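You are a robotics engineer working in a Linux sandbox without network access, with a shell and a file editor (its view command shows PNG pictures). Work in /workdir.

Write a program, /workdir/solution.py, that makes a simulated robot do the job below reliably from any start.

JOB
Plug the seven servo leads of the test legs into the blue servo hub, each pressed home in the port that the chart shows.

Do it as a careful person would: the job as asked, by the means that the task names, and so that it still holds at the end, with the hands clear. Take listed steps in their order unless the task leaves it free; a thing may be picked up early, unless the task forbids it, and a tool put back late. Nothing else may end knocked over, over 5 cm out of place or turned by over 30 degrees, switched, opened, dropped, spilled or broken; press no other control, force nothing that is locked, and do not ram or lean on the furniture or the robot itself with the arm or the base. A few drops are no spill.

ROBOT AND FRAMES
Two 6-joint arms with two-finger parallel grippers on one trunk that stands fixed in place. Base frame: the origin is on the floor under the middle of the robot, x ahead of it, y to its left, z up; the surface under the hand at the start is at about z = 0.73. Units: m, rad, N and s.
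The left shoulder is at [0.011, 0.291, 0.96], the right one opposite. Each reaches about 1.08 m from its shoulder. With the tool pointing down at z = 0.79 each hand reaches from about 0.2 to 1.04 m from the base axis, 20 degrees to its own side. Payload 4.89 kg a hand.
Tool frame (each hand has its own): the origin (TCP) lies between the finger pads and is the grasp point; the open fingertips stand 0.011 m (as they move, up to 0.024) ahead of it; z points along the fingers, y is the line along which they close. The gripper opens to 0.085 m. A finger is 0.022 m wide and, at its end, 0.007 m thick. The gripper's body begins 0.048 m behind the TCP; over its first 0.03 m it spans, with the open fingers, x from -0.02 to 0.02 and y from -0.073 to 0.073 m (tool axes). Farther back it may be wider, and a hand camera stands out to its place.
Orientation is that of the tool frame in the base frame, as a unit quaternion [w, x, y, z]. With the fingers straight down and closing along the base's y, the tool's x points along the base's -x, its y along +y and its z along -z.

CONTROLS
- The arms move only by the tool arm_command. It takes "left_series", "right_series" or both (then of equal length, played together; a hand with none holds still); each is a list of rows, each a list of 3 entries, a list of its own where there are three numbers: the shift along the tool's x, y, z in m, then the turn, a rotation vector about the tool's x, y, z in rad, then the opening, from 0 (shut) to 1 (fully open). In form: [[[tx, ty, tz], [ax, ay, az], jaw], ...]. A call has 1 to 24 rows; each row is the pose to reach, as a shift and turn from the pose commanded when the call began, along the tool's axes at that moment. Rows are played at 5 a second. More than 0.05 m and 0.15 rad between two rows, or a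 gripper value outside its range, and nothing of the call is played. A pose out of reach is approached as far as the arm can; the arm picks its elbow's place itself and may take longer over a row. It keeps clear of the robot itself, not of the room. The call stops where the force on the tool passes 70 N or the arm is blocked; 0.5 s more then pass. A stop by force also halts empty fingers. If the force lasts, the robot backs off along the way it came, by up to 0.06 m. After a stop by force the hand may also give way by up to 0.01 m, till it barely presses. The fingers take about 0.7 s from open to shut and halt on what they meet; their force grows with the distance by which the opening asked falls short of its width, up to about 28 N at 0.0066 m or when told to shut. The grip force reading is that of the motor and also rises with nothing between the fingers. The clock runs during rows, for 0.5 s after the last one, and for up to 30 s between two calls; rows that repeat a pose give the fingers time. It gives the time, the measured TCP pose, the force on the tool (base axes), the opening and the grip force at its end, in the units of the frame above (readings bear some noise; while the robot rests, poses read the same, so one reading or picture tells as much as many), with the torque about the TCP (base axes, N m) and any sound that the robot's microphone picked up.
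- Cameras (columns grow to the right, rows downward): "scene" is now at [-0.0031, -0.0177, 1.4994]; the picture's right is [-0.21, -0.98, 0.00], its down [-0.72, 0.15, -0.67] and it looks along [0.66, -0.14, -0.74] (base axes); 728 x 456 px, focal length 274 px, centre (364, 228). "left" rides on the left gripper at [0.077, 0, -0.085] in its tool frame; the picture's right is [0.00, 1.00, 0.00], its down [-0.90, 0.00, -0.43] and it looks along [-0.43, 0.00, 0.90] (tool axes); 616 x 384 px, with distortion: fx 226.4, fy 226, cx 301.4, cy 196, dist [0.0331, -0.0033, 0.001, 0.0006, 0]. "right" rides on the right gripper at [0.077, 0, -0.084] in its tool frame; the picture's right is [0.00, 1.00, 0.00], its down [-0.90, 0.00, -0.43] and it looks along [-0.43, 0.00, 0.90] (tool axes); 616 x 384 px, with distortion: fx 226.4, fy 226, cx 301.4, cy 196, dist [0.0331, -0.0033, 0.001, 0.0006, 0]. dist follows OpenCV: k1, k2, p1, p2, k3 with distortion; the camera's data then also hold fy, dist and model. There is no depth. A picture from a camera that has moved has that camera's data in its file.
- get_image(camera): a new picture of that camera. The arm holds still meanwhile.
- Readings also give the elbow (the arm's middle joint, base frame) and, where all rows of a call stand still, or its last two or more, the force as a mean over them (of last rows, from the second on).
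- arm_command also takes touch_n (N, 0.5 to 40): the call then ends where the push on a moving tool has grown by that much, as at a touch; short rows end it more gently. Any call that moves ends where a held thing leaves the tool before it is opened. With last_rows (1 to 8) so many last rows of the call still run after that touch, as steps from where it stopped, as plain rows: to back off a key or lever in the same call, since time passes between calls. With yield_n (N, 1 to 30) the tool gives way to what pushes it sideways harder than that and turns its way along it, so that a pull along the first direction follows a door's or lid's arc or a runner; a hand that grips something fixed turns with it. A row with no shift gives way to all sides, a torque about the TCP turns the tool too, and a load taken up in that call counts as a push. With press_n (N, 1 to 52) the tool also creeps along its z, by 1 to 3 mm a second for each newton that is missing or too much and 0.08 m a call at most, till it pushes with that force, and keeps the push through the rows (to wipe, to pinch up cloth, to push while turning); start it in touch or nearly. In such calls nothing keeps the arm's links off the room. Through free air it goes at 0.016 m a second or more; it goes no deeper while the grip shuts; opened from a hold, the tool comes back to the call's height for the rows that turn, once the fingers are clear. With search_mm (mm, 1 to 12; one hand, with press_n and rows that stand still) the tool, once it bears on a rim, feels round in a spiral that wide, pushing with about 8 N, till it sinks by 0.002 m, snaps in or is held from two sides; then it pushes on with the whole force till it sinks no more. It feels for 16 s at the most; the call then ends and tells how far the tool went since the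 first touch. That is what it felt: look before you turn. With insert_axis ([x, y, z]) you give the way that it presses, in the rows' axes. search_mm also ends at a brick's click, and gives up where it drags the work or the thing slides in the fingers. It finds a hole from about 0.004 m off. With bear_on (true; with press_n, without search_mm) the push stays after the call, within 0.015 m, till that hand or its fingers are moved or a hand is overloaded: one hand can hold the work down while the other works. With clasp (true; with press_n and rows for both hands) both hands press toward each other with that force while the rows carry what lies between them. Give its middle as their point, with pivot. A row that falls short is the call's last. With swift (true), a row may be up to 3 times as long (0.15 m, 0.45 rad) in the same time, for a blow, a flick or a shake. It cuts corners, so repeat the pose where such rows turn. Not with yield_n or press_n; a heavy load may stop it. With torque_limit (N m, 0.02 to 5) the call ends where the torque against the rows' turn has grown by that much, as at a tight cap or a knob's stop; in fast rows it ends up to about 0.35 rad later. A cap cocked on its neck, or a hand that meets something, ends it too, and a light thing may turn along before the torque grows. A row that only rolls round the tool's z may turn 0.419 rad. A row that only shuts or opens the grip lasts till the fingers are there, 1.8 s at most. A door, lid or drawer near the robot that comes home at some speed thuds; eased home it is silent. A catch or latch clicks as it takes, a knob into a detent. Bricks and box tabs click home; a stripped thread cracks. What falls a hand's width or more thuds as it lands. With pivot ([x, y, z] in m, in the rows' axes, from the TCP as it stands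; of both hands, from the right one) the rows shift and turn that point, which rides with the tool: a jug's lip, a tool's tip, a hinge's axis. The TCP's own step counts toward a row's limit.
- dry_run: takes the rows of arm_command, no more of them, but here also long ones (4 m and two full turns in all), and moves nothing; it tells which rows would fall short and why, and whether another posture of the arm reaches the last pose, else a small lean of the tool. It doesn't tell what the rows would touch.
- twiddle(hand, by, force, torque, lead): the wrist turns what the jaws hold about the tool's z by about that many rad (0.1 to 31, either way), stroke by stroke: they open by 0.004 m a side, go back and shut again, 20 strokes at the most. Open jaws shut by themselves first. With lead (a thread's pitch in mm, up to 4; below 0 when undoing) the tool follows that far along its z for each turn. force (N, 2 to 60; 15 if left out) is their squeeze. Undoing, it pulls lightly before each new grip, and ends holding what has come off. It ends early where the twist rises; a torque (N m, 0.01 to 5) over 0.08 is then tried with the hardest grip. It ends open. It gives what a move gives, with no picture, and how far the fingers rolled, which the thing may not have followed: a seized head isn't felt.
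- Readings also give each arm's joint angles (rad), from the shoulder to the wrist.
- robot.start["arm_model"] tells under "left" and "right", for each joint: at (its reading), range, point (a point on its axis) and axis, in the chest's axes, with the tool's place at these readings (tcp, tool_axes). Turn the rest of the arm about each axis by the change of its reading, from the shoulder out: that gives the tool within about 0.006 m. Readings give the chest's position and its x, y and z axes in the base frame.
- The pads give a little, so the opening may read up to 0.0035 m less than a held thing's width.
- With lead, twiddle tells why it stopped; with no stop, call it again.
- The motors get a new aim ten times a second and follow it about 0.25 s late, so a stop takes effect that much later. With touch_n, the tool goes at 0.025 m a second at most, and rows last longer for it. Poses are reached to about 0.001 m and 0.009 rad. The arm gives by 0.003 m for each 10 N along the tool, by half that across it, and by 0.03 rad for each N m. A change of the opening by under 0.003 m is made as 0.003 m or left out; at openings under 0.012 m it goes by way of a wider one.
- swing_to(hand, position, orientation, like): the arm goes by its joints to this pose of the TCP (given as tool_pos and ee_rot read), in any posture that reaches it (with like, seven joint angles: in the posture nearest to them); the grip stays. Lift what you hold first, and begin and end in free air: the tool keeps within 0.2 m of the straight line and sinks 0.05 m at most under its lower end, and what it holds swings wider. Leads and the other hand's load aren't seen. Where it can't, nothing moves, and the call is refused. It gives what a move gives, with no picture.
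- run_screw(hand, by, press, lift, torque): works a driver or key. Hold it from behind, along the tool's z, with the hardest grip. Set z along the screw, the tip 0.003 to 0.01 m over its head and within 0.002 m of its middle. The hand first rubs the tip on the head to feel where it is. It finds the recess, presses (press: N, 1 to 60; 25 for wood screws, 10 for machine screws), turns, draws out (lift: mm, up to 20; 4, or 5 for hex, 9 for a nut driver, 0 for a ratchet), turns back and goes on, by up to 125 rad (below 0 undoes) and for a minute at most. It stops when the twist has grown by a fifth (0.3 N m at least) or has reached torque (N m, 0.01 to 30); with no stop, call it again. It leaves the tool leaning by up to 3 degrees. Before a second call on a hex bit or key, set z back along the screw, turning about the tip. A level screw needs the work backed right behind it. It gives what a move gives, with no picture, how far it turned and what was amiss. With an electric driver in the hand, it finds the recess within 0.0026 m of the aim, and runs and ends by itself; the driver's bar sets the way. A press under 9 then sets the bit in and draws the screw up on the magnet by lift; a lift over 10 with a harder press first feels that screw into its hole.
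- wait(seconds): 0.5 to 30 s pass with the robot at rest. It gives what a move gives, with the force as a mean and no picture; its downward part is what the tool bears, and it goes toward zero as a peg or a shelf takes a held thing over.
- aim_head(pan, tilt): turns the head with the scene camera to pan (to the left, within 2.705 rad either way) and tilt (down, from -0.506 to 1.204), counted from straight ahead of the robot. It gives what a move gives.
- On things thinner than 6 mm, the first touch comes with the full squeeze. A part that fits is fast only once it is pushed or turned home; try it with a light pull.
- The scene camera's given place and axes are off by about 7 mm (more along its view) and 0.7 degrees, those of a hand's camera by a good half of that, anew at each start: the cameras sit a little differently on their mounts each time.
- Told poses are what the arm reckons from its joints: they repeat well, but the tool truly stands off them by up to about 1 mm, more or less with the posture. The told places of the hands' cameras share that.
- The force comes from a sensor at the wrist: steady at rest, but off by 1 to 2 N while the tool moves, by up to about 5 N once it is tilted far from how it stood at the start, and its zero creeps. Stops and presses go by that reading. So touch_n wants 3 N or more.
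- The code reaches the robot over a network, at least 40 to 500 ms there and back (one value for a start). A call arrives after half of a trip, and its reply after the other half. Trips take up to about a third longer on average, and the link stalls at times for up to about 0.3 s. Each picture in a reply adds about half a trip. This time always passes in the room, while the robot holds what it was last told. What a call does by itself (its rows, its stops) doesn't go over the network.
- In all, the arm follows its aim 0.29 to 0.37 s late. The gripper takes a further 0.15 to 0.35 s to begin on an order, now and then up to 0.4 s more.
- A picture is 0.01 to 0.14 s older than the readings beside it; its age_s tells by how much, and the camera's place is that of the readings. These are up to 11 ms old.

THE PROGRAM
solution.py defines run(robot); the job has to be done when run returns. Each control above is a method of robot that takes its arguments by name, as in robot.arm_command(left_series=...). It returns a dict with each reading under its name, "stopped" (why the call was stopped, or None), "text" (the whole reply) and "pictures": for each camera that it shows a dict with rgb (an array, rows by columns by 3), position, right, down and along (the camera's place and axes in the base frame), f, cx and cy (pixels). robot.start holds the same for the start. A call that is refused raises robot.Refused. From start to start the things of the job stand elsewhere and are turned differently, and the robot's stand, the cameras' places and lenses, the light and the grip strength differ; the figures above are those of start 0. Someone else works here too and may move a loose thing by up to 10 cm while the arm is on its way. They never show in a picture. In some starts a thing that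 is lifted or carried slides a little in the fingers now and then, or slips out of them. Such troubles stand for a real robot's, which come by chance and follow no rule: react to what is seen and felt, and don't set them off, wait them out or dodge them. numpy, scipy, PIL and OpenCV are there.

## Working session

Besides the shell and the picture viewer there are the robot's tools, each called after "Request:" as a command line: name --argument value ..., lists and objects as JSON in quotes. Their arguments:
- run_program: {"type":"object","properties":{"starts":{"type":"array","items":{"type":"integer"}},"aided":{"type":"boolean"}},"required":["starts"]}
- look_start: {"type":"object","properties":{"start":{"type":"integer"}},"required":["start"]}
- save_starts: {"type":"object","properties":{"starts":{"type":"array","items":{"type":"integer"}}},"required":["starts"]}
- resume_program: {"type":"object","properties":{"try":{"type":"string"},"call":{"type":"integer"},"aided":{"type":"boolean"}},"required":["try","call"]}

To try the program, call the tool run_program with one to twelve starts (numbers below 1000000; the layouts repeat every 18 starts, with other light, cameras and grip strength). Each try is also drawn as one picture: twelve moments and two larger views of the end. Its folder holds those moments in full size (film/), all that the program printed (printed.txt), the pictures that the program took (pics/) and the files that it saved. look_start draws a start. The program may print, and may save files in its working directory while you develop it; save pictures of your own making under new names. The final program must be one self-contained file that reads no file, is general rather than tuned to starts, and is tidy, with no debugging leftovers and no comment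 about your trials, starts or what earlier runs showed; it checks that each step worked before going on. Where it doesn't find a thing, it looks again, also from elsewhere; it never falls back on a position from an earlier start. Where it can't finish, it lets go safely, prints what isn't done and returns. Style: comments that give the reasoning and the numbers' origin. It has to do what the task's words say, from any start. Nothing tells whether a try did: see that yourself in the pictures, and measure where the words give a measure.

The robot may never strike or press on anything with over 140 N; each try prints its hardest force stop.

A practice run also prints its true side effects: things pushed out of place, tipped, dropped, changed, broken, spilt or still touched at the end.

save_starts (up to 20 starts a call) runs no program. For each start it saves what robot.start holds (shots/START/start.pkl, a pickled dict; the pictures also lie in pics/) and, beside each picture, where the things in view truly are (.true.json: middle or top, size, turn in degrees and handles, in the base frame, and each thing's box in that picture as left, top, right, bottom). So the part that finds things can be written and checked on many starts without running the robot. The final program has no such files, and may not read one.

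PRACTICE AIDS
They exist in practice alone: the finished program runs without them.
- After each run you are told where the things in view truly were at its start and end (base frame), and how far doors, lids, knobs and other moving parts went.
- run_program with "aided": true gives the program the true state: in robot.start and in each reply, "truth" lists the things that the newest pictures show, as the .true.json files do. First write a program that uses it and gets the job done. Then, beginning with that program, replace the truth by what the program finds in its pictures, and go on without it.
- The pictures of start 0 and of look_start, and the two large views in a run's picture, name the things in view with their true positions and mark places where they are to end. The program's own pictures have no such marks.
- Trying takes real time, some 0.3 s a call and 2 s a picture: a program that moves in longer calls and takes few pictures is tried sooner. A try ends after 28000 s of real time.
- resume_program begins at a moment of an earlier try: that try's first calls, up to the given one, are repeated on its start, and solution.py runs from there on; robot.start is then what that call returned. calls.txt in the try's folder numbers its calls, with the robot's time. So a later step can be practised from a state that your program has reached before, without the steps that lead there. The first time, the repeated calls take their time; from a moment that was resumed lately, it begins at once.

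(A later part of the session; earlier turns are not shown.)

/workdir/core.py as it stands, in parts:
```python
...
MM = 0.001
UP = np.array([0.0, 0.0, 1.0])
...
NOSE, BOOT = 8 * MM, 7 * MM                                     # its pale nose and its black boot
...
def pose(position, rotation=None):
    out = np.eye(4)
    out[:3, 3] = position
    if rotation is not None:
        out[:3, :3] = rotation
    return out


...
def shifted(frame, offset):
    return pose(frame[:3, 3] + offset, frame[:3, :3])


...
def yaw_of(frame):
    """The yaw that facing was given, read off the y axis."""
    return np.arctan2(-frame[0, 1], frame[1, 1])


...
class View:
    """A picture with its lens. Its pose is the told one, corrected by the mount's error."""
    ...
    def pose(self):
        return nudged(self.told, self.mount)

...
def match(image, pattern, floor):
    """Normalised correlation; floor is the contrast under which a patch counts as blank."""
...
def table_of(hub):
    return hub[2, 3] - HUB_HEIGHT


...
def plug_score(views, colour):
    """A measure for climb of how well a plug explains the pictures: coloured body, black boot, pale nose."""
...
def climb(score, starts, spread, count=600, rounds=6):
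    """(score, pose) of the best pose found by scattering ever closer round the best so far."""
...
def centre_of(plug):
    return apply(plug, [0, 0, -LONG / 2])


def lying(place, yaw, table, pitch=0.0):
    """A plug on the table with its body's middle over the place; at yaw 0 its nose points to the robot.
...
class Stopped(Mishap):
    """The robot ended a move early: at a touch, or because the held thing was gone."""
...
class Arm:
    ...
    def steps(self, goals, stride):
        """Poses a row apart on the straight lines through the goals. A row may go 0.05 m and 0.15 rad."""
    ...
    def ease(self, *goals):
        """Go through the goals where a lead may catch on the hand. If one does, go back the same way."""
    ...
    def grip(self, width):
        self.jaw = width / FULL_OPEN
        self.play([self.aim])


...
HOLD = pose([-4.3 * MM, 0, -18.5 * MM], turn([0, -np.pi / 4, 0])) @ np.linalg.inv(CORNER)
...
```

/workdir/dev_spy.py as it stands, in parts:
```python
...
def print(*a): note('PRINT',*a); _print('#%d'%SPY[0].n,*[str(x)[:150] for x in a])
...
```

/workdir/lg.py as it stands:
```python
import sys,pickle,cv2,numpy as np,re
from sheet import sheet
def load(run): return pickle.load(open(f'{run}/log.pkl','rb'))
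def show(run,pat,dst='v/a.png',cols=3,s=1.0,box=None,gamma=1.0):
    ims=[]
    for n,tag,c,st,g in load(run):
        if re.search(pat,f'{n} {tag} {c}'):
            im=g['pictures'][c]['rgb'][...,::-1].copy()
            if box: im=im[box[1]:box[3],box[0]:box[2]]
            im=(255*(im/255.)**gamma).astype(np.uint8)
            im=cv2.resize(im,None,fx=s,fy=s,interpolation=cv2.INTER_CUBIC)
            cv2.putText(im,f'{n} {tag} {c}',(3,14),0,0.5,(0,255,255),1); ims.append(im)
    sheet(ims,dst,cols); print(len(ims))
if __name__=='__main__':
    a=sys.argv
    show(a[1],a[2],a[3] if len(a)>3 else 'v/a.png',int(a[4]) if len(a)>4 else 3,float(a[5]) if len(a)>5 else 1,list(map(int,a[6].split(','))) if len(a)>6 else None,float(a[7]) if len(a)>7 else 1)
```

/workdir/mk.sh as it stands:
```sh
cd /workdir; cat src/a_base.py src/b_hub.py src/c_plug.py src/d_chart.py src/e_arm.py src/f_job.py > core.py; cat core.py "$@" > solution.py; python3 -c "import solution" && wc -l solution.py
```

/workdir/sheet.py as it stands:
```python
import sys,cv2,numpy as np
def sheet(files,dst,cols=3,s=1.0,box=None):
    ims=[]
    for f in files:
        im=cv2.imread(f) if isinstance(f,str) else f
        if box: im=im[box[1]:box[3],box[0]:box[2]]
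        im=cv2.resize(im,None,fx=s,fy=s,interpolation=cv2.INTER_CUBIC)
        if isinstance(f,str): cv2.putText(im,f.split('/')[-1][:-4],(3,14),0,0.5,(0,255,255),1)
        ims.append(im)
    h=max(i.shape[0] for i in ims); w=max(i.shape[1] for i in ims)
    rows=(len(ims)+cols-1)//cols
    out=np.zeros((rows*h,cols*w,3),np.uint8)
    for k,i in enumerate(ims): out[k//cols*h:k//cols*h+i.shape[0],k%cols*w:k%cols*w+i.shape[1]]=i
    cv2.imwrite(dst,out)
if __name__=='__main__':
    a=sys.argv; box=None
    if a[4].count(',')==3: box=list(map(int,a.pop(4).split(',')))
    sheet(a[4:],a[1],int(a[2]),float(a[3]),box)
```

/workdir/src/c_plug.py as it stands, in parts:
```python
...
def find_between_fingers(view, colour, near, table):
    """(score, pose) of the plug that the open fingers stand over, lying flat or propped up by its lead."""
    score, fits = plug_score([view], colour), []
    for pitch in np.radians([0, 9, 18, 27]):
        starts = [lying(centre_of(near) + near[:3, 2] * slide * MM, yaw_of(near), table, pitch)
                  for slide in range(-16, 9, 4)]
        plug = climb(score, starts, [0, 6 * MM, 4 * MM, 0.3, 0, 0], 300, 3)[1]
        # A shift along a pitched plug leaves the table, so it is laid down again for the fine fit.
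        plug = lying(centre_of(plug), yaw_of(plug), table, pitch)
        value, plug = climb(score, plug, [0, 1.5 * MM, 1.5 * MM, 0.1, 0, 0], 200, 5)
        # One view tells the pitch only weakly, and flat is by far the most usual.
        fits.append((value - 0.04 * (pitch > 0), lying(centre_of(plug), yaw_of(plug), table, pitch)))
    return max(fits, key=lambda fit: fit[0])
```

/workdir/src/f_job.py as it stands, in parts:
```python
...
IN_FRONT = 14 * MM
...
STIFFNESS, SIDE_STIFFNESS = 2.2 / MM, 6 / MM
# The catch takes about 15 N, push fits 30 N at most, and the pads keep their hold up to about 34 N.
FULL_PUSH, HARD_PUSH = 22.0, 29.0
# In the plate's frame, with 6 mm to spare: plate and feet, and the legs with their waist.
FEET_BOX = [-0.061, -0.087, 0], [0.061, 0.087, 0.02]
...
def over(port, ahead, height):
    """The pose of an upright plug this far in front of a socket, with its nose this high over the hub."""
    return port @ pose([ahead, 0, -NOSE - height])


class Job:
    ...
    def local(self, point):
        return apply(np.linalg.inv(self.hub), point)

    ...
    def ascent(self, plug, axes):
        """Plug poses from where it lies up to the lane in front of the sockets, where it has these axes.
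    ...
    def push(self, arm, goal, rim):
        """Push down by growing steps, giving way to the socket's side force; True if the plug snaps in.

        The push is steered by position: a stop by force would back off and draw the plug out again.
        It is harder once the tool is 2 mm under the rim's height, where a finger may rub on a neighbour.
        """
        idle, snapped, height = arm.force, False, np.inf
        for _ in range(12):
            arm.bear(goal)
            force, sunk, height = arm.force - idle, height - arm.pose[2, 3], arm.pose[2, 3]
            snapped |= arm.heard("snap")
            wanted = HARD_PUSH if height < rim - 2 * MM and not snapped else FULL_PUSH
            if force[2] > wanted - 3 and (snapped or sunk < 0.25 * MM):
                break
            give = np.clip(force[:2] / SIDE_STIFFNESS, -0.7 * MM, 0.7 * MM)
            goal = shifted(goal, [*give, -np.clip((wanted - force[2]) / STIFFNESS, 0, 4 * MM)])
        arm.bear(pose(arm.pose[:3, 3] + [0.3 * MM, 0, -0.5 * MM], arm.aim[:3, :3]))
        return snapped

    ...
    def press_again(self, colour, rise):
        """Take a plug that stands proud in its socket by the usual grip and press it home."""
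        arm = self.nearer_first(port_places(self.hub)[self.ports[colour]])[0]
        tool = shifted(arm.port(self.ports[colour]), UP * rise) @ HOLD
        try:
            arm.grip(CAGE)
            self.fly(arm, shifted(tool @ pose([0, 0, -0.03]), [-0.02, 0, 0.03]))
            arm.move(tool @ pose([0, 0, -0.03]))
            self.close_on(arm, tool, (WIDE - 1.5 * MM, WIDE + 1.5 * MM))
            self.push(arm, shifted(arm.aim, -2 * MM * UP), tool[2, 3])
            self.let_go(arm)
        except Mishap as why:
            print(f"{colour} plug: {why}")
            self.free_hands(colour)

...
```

View /workdir/v/b.png

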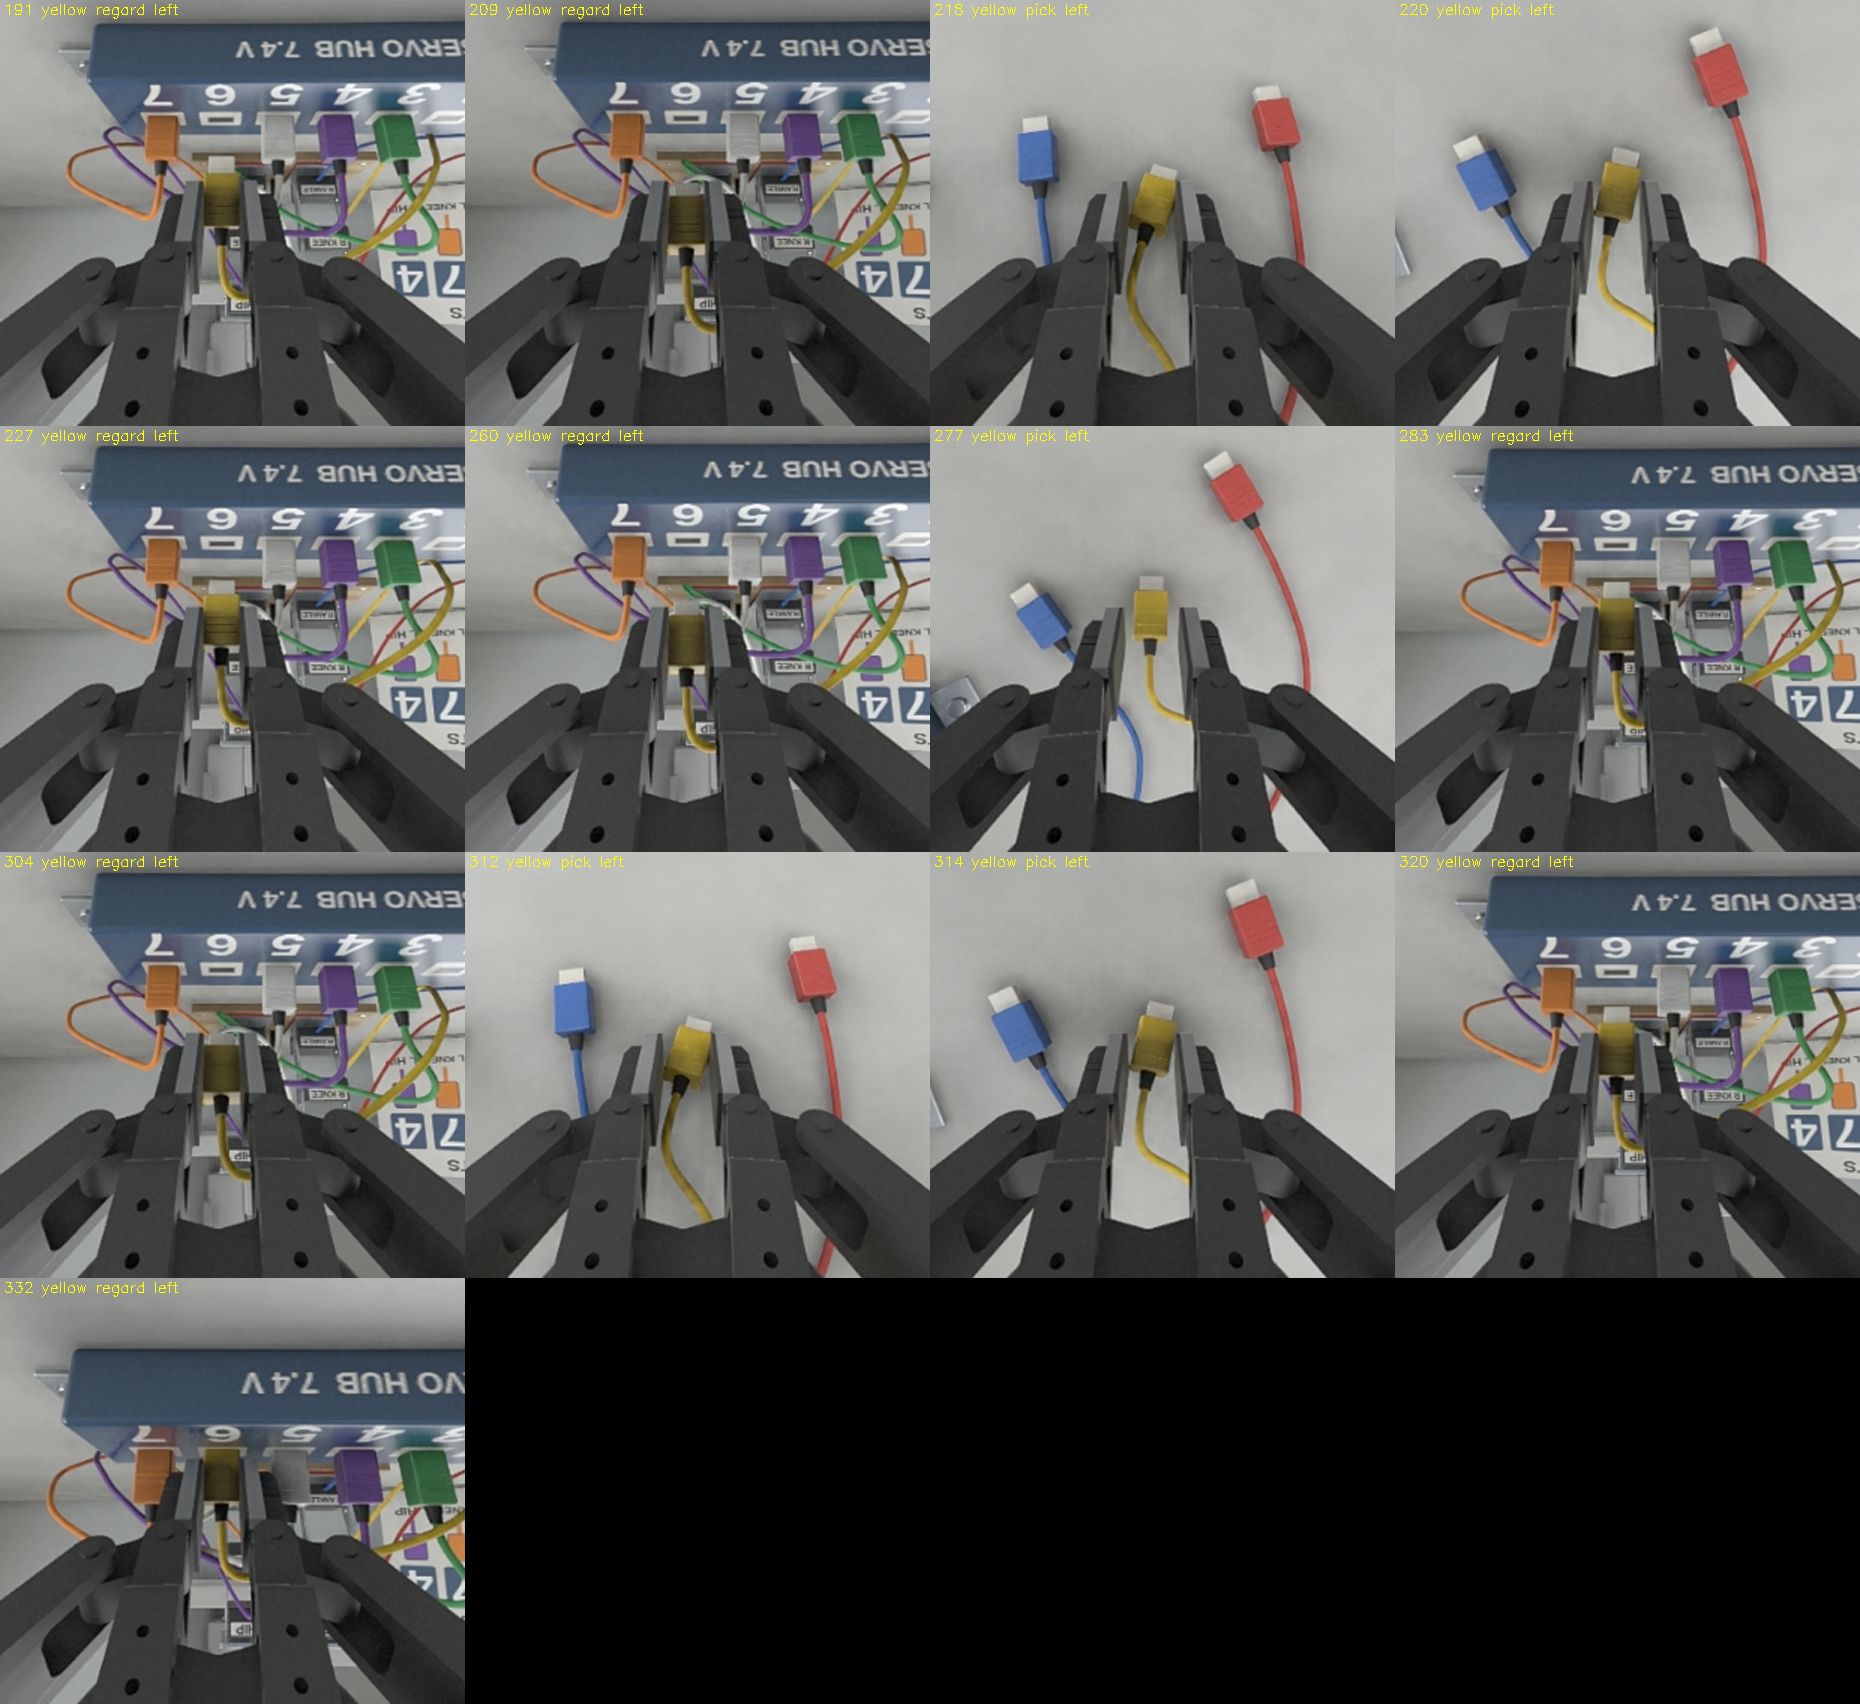

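```bash
cd /workdir && cat > t33.py <<'EOF'
import glob,re,sys,numpy as np
np.set_printoptions(precision=1,suppress=True,linewidth=200)
rows=[]
for d in sorted(sum([glob.glob('runs/%s_*'%k) for k in sys.argv[1:]],[])):
    L=open(d+'/detail.txt').read().split('\n'); cur=None; arm=col=None; first=False
    for l in L:
        m=re.match(r'#(\d+) (\w+) picked.*(left|right)',l)
        if m: col,arm=m[2],m[3]; first=True
        m=re.match(r'#(\d+) touch (\S+)',l)
        if m: cur=[]; tz=float(m[2]); snap=False; n0=int(m[1]); pushes=[cur]; last=None; continue
        if cur is None: continue
        if 'snap' in l: snap=True
        m=re.match(r'#(\d+) +bear \[(.*)\] \[(.*)\]',l)
        if m:
            if last and int(m[1])>last+1: cur=[]; pushes.append(cur)
            last=int(m[1]); cur.append(np.array(m[2].split()+m[3].split(),float)-[0,0,tz+8,0,0,0])
        if ' regard [' in l or 'PRINT' in l:
            if pushes[0]: rows.append((d,n0,col,arm,first,snap,[np.array(p) for p in pushes]))
            cur=None; first=False
ok=[r for r in rows if r[5] and len(r[6])==1]
print(len(rows),len(ok))
for arm in('left','right'):
    E=np.array([r[6][0][-1][:2] for r in ok if r[3]==arm]); S=np.array([r[6][0][0][:3] for r in ok if r[3]==arm])
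    print(arm,len(E),'seated',E.mean(0).round(2),E.std(0).round(2),'first',S.mean(0).round(2),S.std(0).round(2))
F=[max([p[5] for p in r[6][0] if p[2]>-1.5]+[0]) for r in ok]
print('max force on rim',np.histogram(F,[-1,0.1,4,8,10,12,14,16,18,20,22,30]))
F=[max([p[5] for p in r[6][0] if -6<p[2]<=-1.5]+[0]) for r in ok]
print('max force inside before snap',np.histogram(F,[-1,0.1,4,8,10,12,14,16,18,20,22,30]))
for r in rows:
    if not(r[5] and len(r[6])==1) or max([p[5] for p in r[6][0] if p[2]>-1.5]+[0])>14:
        print(r[0][5:],r[1],r[2],r[3],r[5],' | '.join('(%.1f %.1f) z%.1f F%.0f->(%.1f %.1f) z%.1f'%(*p[0][:3],max([q[5] for q in p if q[2]>-1.5]+[0]),*p[-1][:3]) for p in r[6][:4]))
EOF
python3 t33.py 019 020 024
```

```text
250 220
left 94 seated [-0.6 -0.1] [0.5 0.3] first [-0.5 -0.2 -1.1] [0.4 0.3 0.2]
right 126 seated [-0.3  0.1] [0.4 0.3] first [-0.2  0.1 -1.1] [0.3 0.3 0.2]
max force on rim (array([ 12,  12, 168,   0,   7,  19,   2,   0,   0,   0,   0]), array([-1. ,  0.1,  4. ,  8. , 10. , 12. , 14. , 16. , 18. , 20. , 22. , 30. ]))
max force inside before snap (array([17,  0,  1, 39, 88, 34, 35,  1,  1,  4,  0]), array([-1. ,  0.1,  4. ,  8. , 10. , 12. , 14. , 16. , 18. , 20. , 22. , 30. ]))
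019_start10 275 red left True (-0.7 0.2) z0.2 F20->(-0.6 0.1) z0.2 | (1.2 -0.5) z-1.2 F13->(1.1 -0.4) z-7.9
019_start11 77 white right True (-0.2 0.1) z-0.9 F14->(-0.0 0.3) z-7.9
019_start12 130 white right False (-0.7 -0.4) z-1.0 F6->(-2.9 -0.4) z-8.3
019_start12 151 white right False (-0.4 0.2) z-0.2 F22->(-1.2 0.3) z-0.8 | (1.3 -0.3) z0.0 F22->(1.2 -0.2) z-0.7 | (-2.6 -0.2) z-1.6 F0->(-6.1 -0.2) z-10.2
019_start12 216 white right False (-1.1 0.7) z-1.0 F13->(-9.2 0.4) z-16.1
019_start12 323 purple right True (-0.0 0.0) z-0.2 F22->(-0.4 0.5) z-1.0 | (2.1 0.5) z-2.0 F0->(1.7 0.0) z-8.9
019_start12 345 purple right True (-0.5 0.4) z-0.2 F21->(-0.1 0.7) z-0.2 | (1.6 0.5) z-1.3 F13->(1.6 0.1) z-7.9
019_start12 437 red left True (0.0 -0.1) z0.1 F22->(0.1 -0.1) z-0.1 | (1.8 -0.1) z0.1 F22->(1.8 -0.3) z0.0 | (-2.0 -0.6) z-1.3 F5->(-2.0 -0.5) z-8.3
019_start3 153 white right False (-0.2 0.3) z-0.3 F21->(-0.9 0.2) z-0.8 | (1.4 0.4) z-0.3 F21->(0.7 -0.2) z-0.4 | (-3.6 0.1) z-1.0 F7->(-10.4 0.4) z-11.5
019_start6 115 white right False (-1.2 -0.1) z-0.6 F21->(-4.4 -0.7) z-11.5
019_start9 105 green right True (-0.2 0.1) z-0.2 F22->(0.6 0.2) z-1.2 | (2.3 0.1) z-1.9 F0->(2.0 -0.2) z-9.2
020_start0 194 yellow left True (-0.3 0.2) z0.2 F20->(-0.1 -0.0) z0.1 | (2.4 -0.3) z-1.2 F4->(2.3 -0.2) z-7.9
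020_start0 228 red left True (-0.5 -0.4) z-0.2 F20->(-0.3 -0.4) z-0.2 | (1.6 -0.0) z-1.2 F4->(1.2 0.2) z-8.1
020_start0 262 blue left True (-0.4 -0.3) z-0.1 F21->(-0.9 -0.4) z0.0 | (1.8 0.3) z-1.2 F4->(1.3 0.2) z-8.1
020_start10 162 orange right True (-0.2 0.2) z0.2 F22->(0.1 0.2) z0.1 | (1.7 0.5) z-1.3 F5->(1.7 0.5) z-7.7
020_start16 106 green right False (-0.1 -0.3) z-0.1 F21->(4.0 -0.2) z-5.2
020_start16 125 green right False (-1.0 0.2) z0.0 F23->(-1.6 0.2) z0.1 | (1.6 -0.0) z0.1 F22->(2.8 -0.1) z-0.3 | (-2.8 0.3) z-0.3 F20->(-2.6 0.3) z-0.3 | (3.7 0.1) z-1.0 F21->(5.0 0.0) z-1.5
020_start2 226 yellow left True (-0.3 -0.1) z0.2 F21->(-0.3 -0.4) z0.1 | (1.4 -0.0) z0.0 F22->(1.6 -0.3) z-0.1 | (-2.7 -0.5) z-1.4 F5->(-2.5 0.2) z-8.5
020_start2 267 red left True (-0.4 -0.1) z0.2 F21->(-0.4 -0.2) z0.3 | (1.3 0.2) z0.2 F22->(0.2 0.2) z-0.1 | (-2.7 -0.4) z-1.5 F0->(-2.2 0.0) z-8.3
020_start6 77 white right True (-0.4 0.2) z0.0 F20->(-0.3 0.3) z0.0 | (1.6 -0.3) z-1.3 F5->(1.4 0.1) z-7.9
020_start6 169 orange right True (-0.7 0.5) z-0.8 F20->(-0.9 -0.4) z-1.5 | (1.6 -0.3) z0.4 F20->(1.6 -0.3) z0.4 | (-1.9 0.4) z-0.7 F21->(-2.0 -0.1) z-7.9
020_start7 106 green right True (-0.4 0.3) z-0.2 F22->(-0.1 0.6) z-0.3 | (1.8 -0.2) z-1.1 F4->(1.6 0.4) z-8.0
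024_start12 77 white right True (-0.8 0.1) z0.3 F20->(-0.3 -0.1) z0.3 | (1.4 0.3) z-1.2 F5->(1.2 0.2) z-7.8
024_start2 163 orange right True (-0.7 -0.4) z-1.0 F14->(-0.7 0.4) z-8.2
024_start2 193 yellow left False (-0.2 0.2) z0.1 F20->(-5.9 -0.1) z-11.0
024_start2 230 yellow left False (-0.3 -0.1) z-0.3 F21->(-0.6 -0.5) z-0.5 | (1.4 0.2) z-0.2 F20->(1.1 -0.2) z-0.3 | (-2.9 0.5) z-1.9 F0->(-5.4 0.2) z-11.9
024_start2 285 yellow left False (-0.2 -0.4) z-0.2 F21->(-6.9 -0.1) z-11.1
024_start24 194 yellow left False (-0.7 0.3) z0.0 F20->(-0.5 0.1) z0.0 | (1.8 -0.1) z-1.3 F4->(1.6 -0.6) z-4.6
024_start24 217 yellow left True (-0.1 -0.1) z0.1 F21->(0.0 -0.1) z0.1 | (1.9 0.3) z-0.8 F7->(1.6 0.0) z-7.9
024_start24 251 red left True (-0.1 0.0) z1.2 F21->(0.0 -0.0) z1.2 | (1.7 -0.7) z-0.5 F6->(1.6 -0.8) z-7.1
024_start24 304 blue left False (-0.7 0.1) z0.5 F19->(4.7 0.4) z-14.6
024_start24 346 blue left True (-0.9 0.2) z0.1 F22->(-0.8 0.2) z0.0 | (2.2 -0.4) z-1.4 F5->(2.2 -0.2) z-8.0
```

```bash
cd /workdir && cat t28.py | head -12; cat > t32.py <<'EOF'
import pickle,glob,sys
from core import *
def tool(st,c):
    w,x,y,z=st[c+'_ee_rot']; return pose(st[c+'_tool_pos'],Rotation.from_quat([x,y,z,w]).as_matrix())
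P=(0,7,14,21,28,35); worst=[]
for d in sorted(glob.glob('runs/019_*')+glob.glob('runs/02[04]_*')):
    M=pickle.load(open(d+'/meta.pkl','rb')); k=0
    for n,tag,c,st,g in pickle.load(open(d+'/log.pkl','rb')):
        if tag.endswith(' pick'):
            col=tag.split()[0]; hub,mount=M[c]; p=tool(st,c)@np.linalg.inv(HOLD); v=View(g['pictures'][c],mount)
            t=[t for t in g['truth'] if t['name']==col+' plug']
            if not t: continue
            t=t[0]; k+=1
            if col!='white' and abs(t['tilt']-90)<3 and k%3: continue
            out=[]
            for pitch in P:
                starts=[lying(centre_of(p)+p[:3,2]*z*MM,yaw_of(p),table_of(hub),np.radians(pitch)) for z in range(-16,9,4)]
                s,q=climb(plug_score([v],col),starts,[0,6*MM,4*MM,.3,0,0],300,3)
                s,q=climb(plug_score([v],col),lying(centre_of(q),yaw_of(q),table_of(hub),np.radians(pitch)),[0,1.5*MM,1.5*MM,.1,0,0],200,5)
                out.append(s)
            if abs(t['tilt']-90)>=3: print(d[5:],n,col,'pitch',90-t['tilt'],'z',round(t['centre'][2]*1e3-730),' '.join('%.2f'%s for s in out),'->',P[np.argmax(out)])
            else: worst.append(np.array(out[1:])-out[0])
W=np.array(worst); print(len(W),W.mean(0).round(3),W.max(0).round(3),np.percentile(W,90,axis=0).round(3))
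EOF
time python3 t32.py; python3 lg.py runs/024_start24 '^(2[789]\d|3[0-4]\d) blue (pick|regard)' v/b.png 4 1.5 150,100,460,384 0.7
```

```text
import pickle,glob,numpy as np,re,sys
from core import *
np.set_printoptions(precision=1,suppress=True,linewidth=200)
def tool(st,c):
    w,x,y,z=st[c+'_ee_rot']; return pose(st[c+'_tool_pos'],Rotation.from_quat([x,y,z,w]).as_matrix())
if __name__=='__main__':
  for d in sorted(glob.glob('runs/01[56]_*')):
    M=pickle.load(open(d+'/meta.pkl','rb'))
    for n,tag,c,st,g in pickle.load(open(d+'/log.pkl','rb')):
        if tag in('white pick','white regard'):
            hub,mount=M[c]; p=tool(st,c)@np.linalg.inv(HOLD); v=View(g['pictures'][c],mount)
            t=[t for t in g['truth'] if t['name']=='white plug']
019_start12 91 white pitch 16 z 9 0.43 0.42 0.41 0.39 0.37 0.33 -> 0
019_start12 93 white pitch 15 z 9 0.58 0.28 0.27 0.29 0.29 0.26 -> 0
019_start12 95 white pitch 29 z 12 0.27 0.23 0.25 0.26 0.27 0.27 -> 35
019_start12 117 white pitch 14 z 8 0.48 0.50 0.53 0.47 0.38 0.30 -> 14
019_start12 119 white pitch 12 z 8 0.53 0.54 0.52 0.43 0.34 0.27 -> 7
019_start12 121 white pitch 12 z 7 0.51 0.52 0.49 0.41 0.32 0.29 -> 7
019_start12 202 white pitch 15 z 8 0.51 0.53 0.55 0.48 0.35 0.27 -> 14
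019_start12 204 white pitch 15 z 8 0.50 0.52 0.55 0.48 0.36 0.27 -> 14
019_start12 206 white pitch 15 z 8 0.51 0.53 0.57 0.49 0.35 0.26 -> 14
019_start12 261 white pitch 16 z 10 0.43 0.42 0.41 0.36 0.29 0.29 -> 0
019_start3 139 white pitch 21 z 9 0.57 0.52 0.55 0.58 0.53 0.47 -> 21
019_start3 141 white pitch 18 z 8 0.58 0.54 0.59 0.60 0.52 0.45 -> 21
019_start3 143 white pitch 18 z 9 0.58 0.56 0.60 0.63 0.55 0.47 -> 21
019_start3 315 white pitch 44 z 16 0.34 0.32 0.26 0.24 0.25 0.23 -> 0
019_start3 317 white pitch 45 z 17 0.34 0.34 0.31 0.30 0.30 0.29 -> 0
019_start6 105 white pitch 10 z 8 0.65 0.64 0.57 0.48 0.39 0.30 -> 0
019_start6 191 white pitch 4 z 6 0.55 0.53 0.46 0.42 0.39 0.33 -> 0
024_start2 218 yellow pitch 24 z 10 0.65 0.65 0.69 0.73 0.74 0.61 -> 28
024_start2 220 yellow pitch 30 z 11 0.80 0.83 0.86 0.86 0.84 0.78 -> 21
024_start2 277 yellow pitch 31 z 11 0.85 0.87 0.88 0.89 0.89 0.84 -> 21
024_start2 312 yellow pitch 25 z 10 0.65 0.65 0.67 0.72 0.74 0.63 -> 28
024_start2 314 yellow pitch 33 z 12 0.77 0.80 0.82 0.84 0.85 0.80 -> 28
024_start24 292 blue pitch 19 z 9 0.64 0.66 0.68 0.69 0.60 0.51 -> 21
024_start24 294 blue pitch 19 z 9 0.84 0.86 0.87 0.83 0.71 0.62 -> 14
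024_start24 296 blue pitch 19 z 9 0.70 0.71 0.73 0.73 0.61 0.49 -> 14
024_start24 338 blue pitch -3 z 6 0.87 0.80 0.70 0.61 0.55 0.49 -> 0
109 [-0.082 -0.182 -0.265 -0.318 -0.369] [-0.044 -0.116 -0.179 -0.208 -0.192] [-0.055 -0.143 -0.219 -0.275 -0.313]
9
real	0m31.508s
user	0m29.594s
sys	0m1.160s
```

View /workdir/v/b.png

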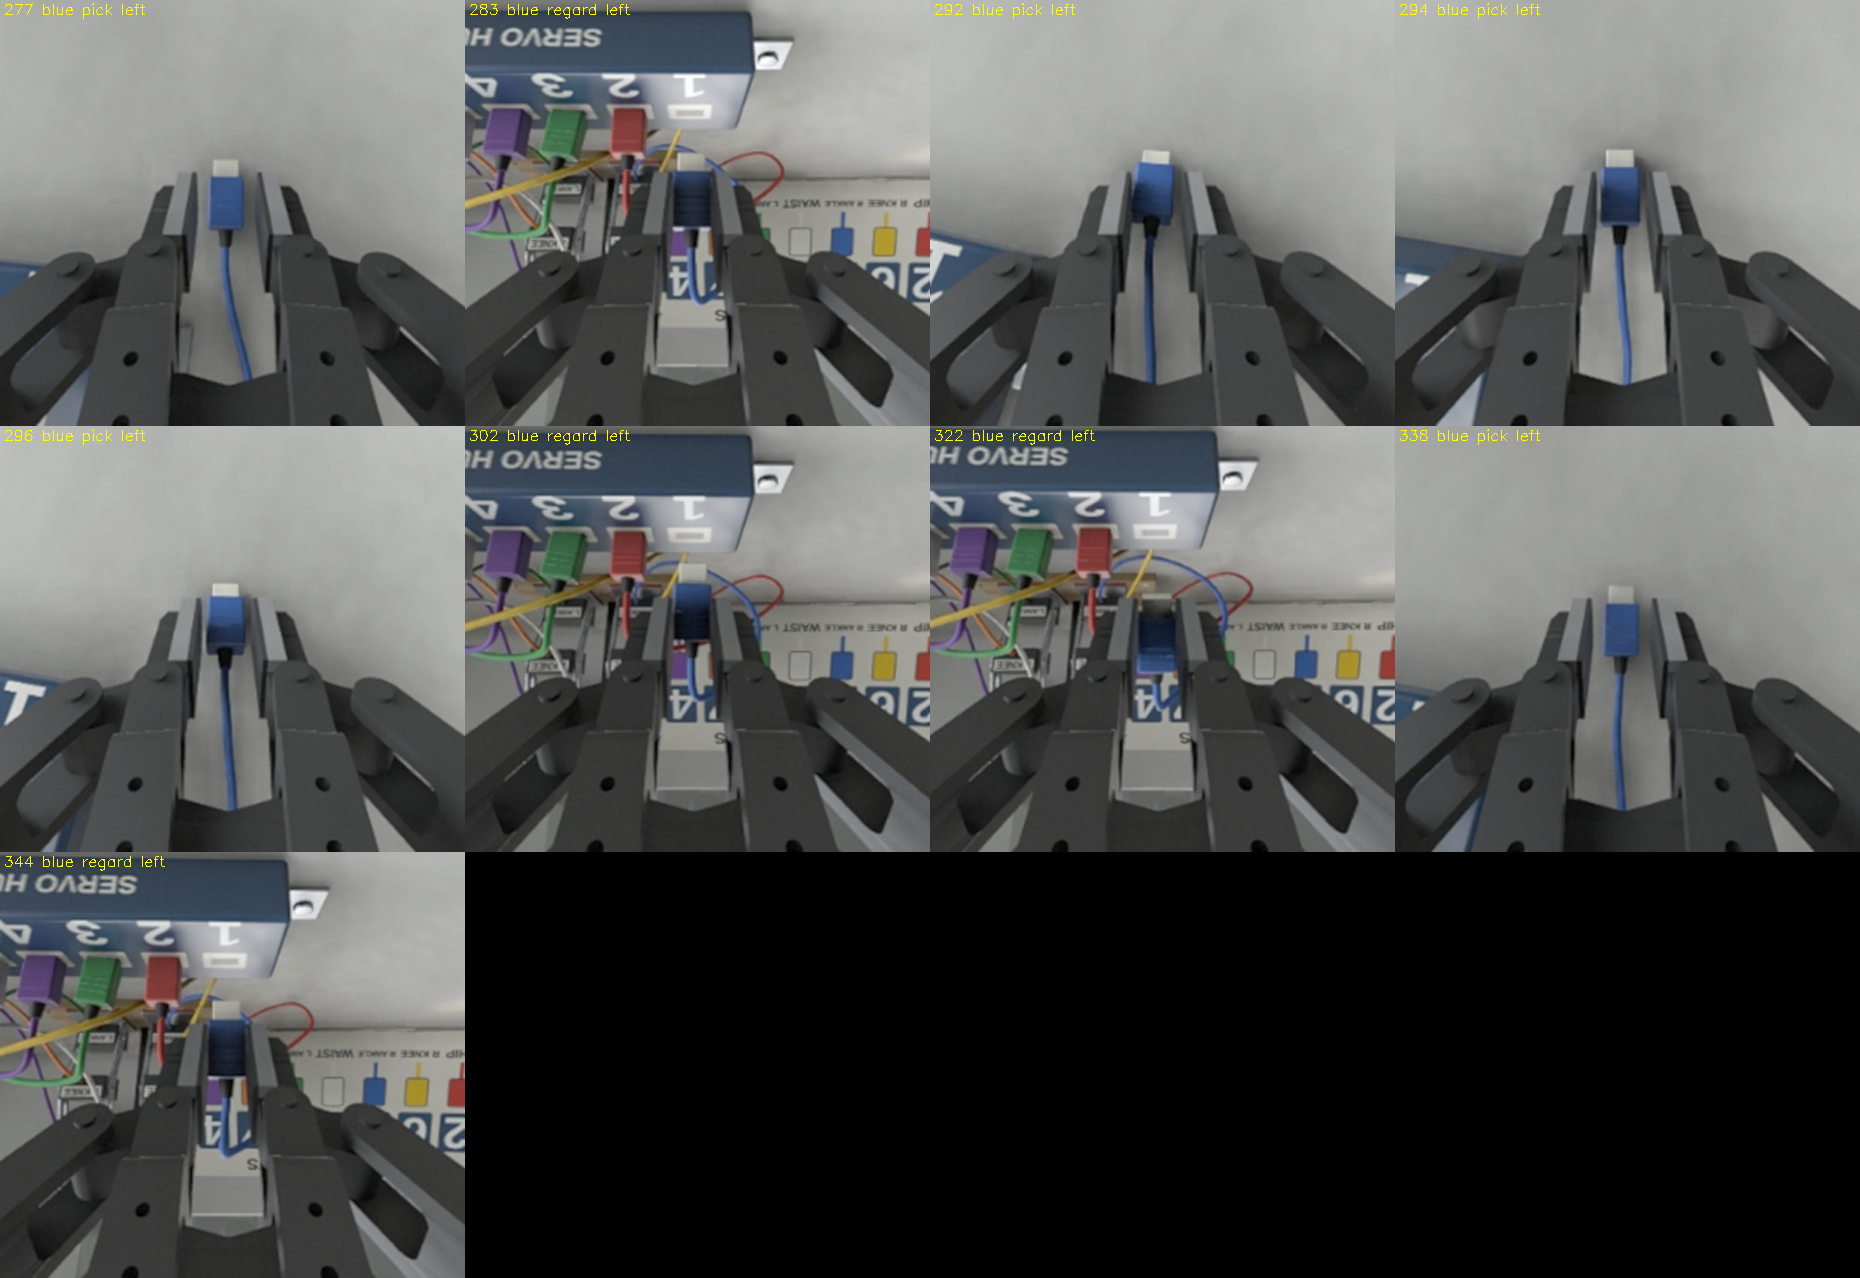

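```bash
cd /workdir && python3 - <<'EOF'
def rep(a,b):
    global s
    assert s.count(a)==1,(s.count(a),a)
    s=s.replace(a,b)
p='src/c_plug.py'; s=open(p).read()
rep('np.radians([0, 9, 18, 27])','np.radians(np.arange(0, 36, 7))')
rep('''        # One view tells the pitch only weakly, and flat is by far the most usual.
        fits.append((value - 0.04 * (pitch > 0), lying(centre_of(plug), yaw_of(plug), table, pitch)))
    return max(fits, key=lambda fit: fit[0])
''','''        fits.append((value, lying(centre_of(plug), yaw_of(plug), table, pitch)))
    # From this side too flat a pitch fits almost as well as the true one; a step too steep loses 0.04 or more.
    best = max(value for value, _ in fits)
    return [fit for fit in fits if fit[0] > best - 0.035][-1]
''')
open(p,'w').write(s)
p='src/f_job.py'; s=open(p).read()
rep('''# The catch takes about 15 N, push fits 30 N at most, and the pads keep their hold up to about 34 N.
FULL_PUSH, HARD_PUSH = 22.0, 29.0
''','''# A nose that meets the socket's chamfer enters under 13 N; on the rim, more would only turn the plug
# in the pads. The catch takes about 15 N, and push fits 30 N at most.
RIM_PUSH, FULL_PUSH, HARD_PUSH = 13.0, 22.0, 29.0
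''')
rep('''        It is harder once the tool is 2 mm under the rim's height, where a finger may rub on a neighbour.
''','''        It grows with the depth under the rim: from 2 mm on, a finger may also rub on a neighbour.
''')
rep('''            wanted = HARD_PUSH if height < rim - 2 * MM and not snapped else FULL_PUSH
''','''            depth = rim - height
            wanted = FULL_PUSH if snapped else RIM_PUSH if depth < 0.6 * MM else FULL_PUSH if depth < 2 * MM else HARD_PUSH
''')
rep('''            depth = rim - height
            wanted = FULL_PUSH if snapped else RIM_PUSH if depth < 0.6 * MM else FULL_PUSH if depth < 2 * MM else HARD_PUSH
''','''            stage = 1 if snapped else np.searchsorted([0.6 * MM, 2 * MM], rim - height)
            wanted = (RIM_PUSH, FULL_PUSH, HARD_PUSH)[stage]
''')
rep('''            self.push(arm, shifted(arm.aim, -2 * MM * UP), tool[2, 3])''','''            self.push(arm, shifted(arm.aim, -2 * MM * UP), tool[2, 3] - rise + NOSE)''')
open(p,'w').write(s)
EOF
cat > dev_drop.py <<'EOF'

LIMIT=1000
DROPPED=set(); DICE=[None]
_deliver=Job.deliver
def deliver(self,arm,colour,hold):
    if DICE[0] is None: DICE[0]=np.random.default_rng(int(abs(self.hub[0,3])*1e7))
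    d=DICE[0]
    if colour not in DROPPED:
        DROPPED.add(colour)
        if d.random()<0.45:
            port=arm.port(self.ports[colour])
            way=[e@hold for e in self.ascent(self.seen[colour],port[:3,:3])+[over(port,0.02,0.047),over(port,IN_FRONT,0.025)]]
            P=arm.steps(way,25*MM); k=d.integers(2,len(P))
            arm.ease(*P[:k+1]); arm.grip(30*MM); arm.grip(0)
            print(colour,'DROP at',(1e3*self.local(arm.aim[:3,3])).round())
            raise Stopped('dropped')
    return _deliver(self,arm,colour,hold)
Job.deliver=deliver
EOF
sh mk.sh dev_spy.py dev_drop.py
```

```text
1531 solution.py
```

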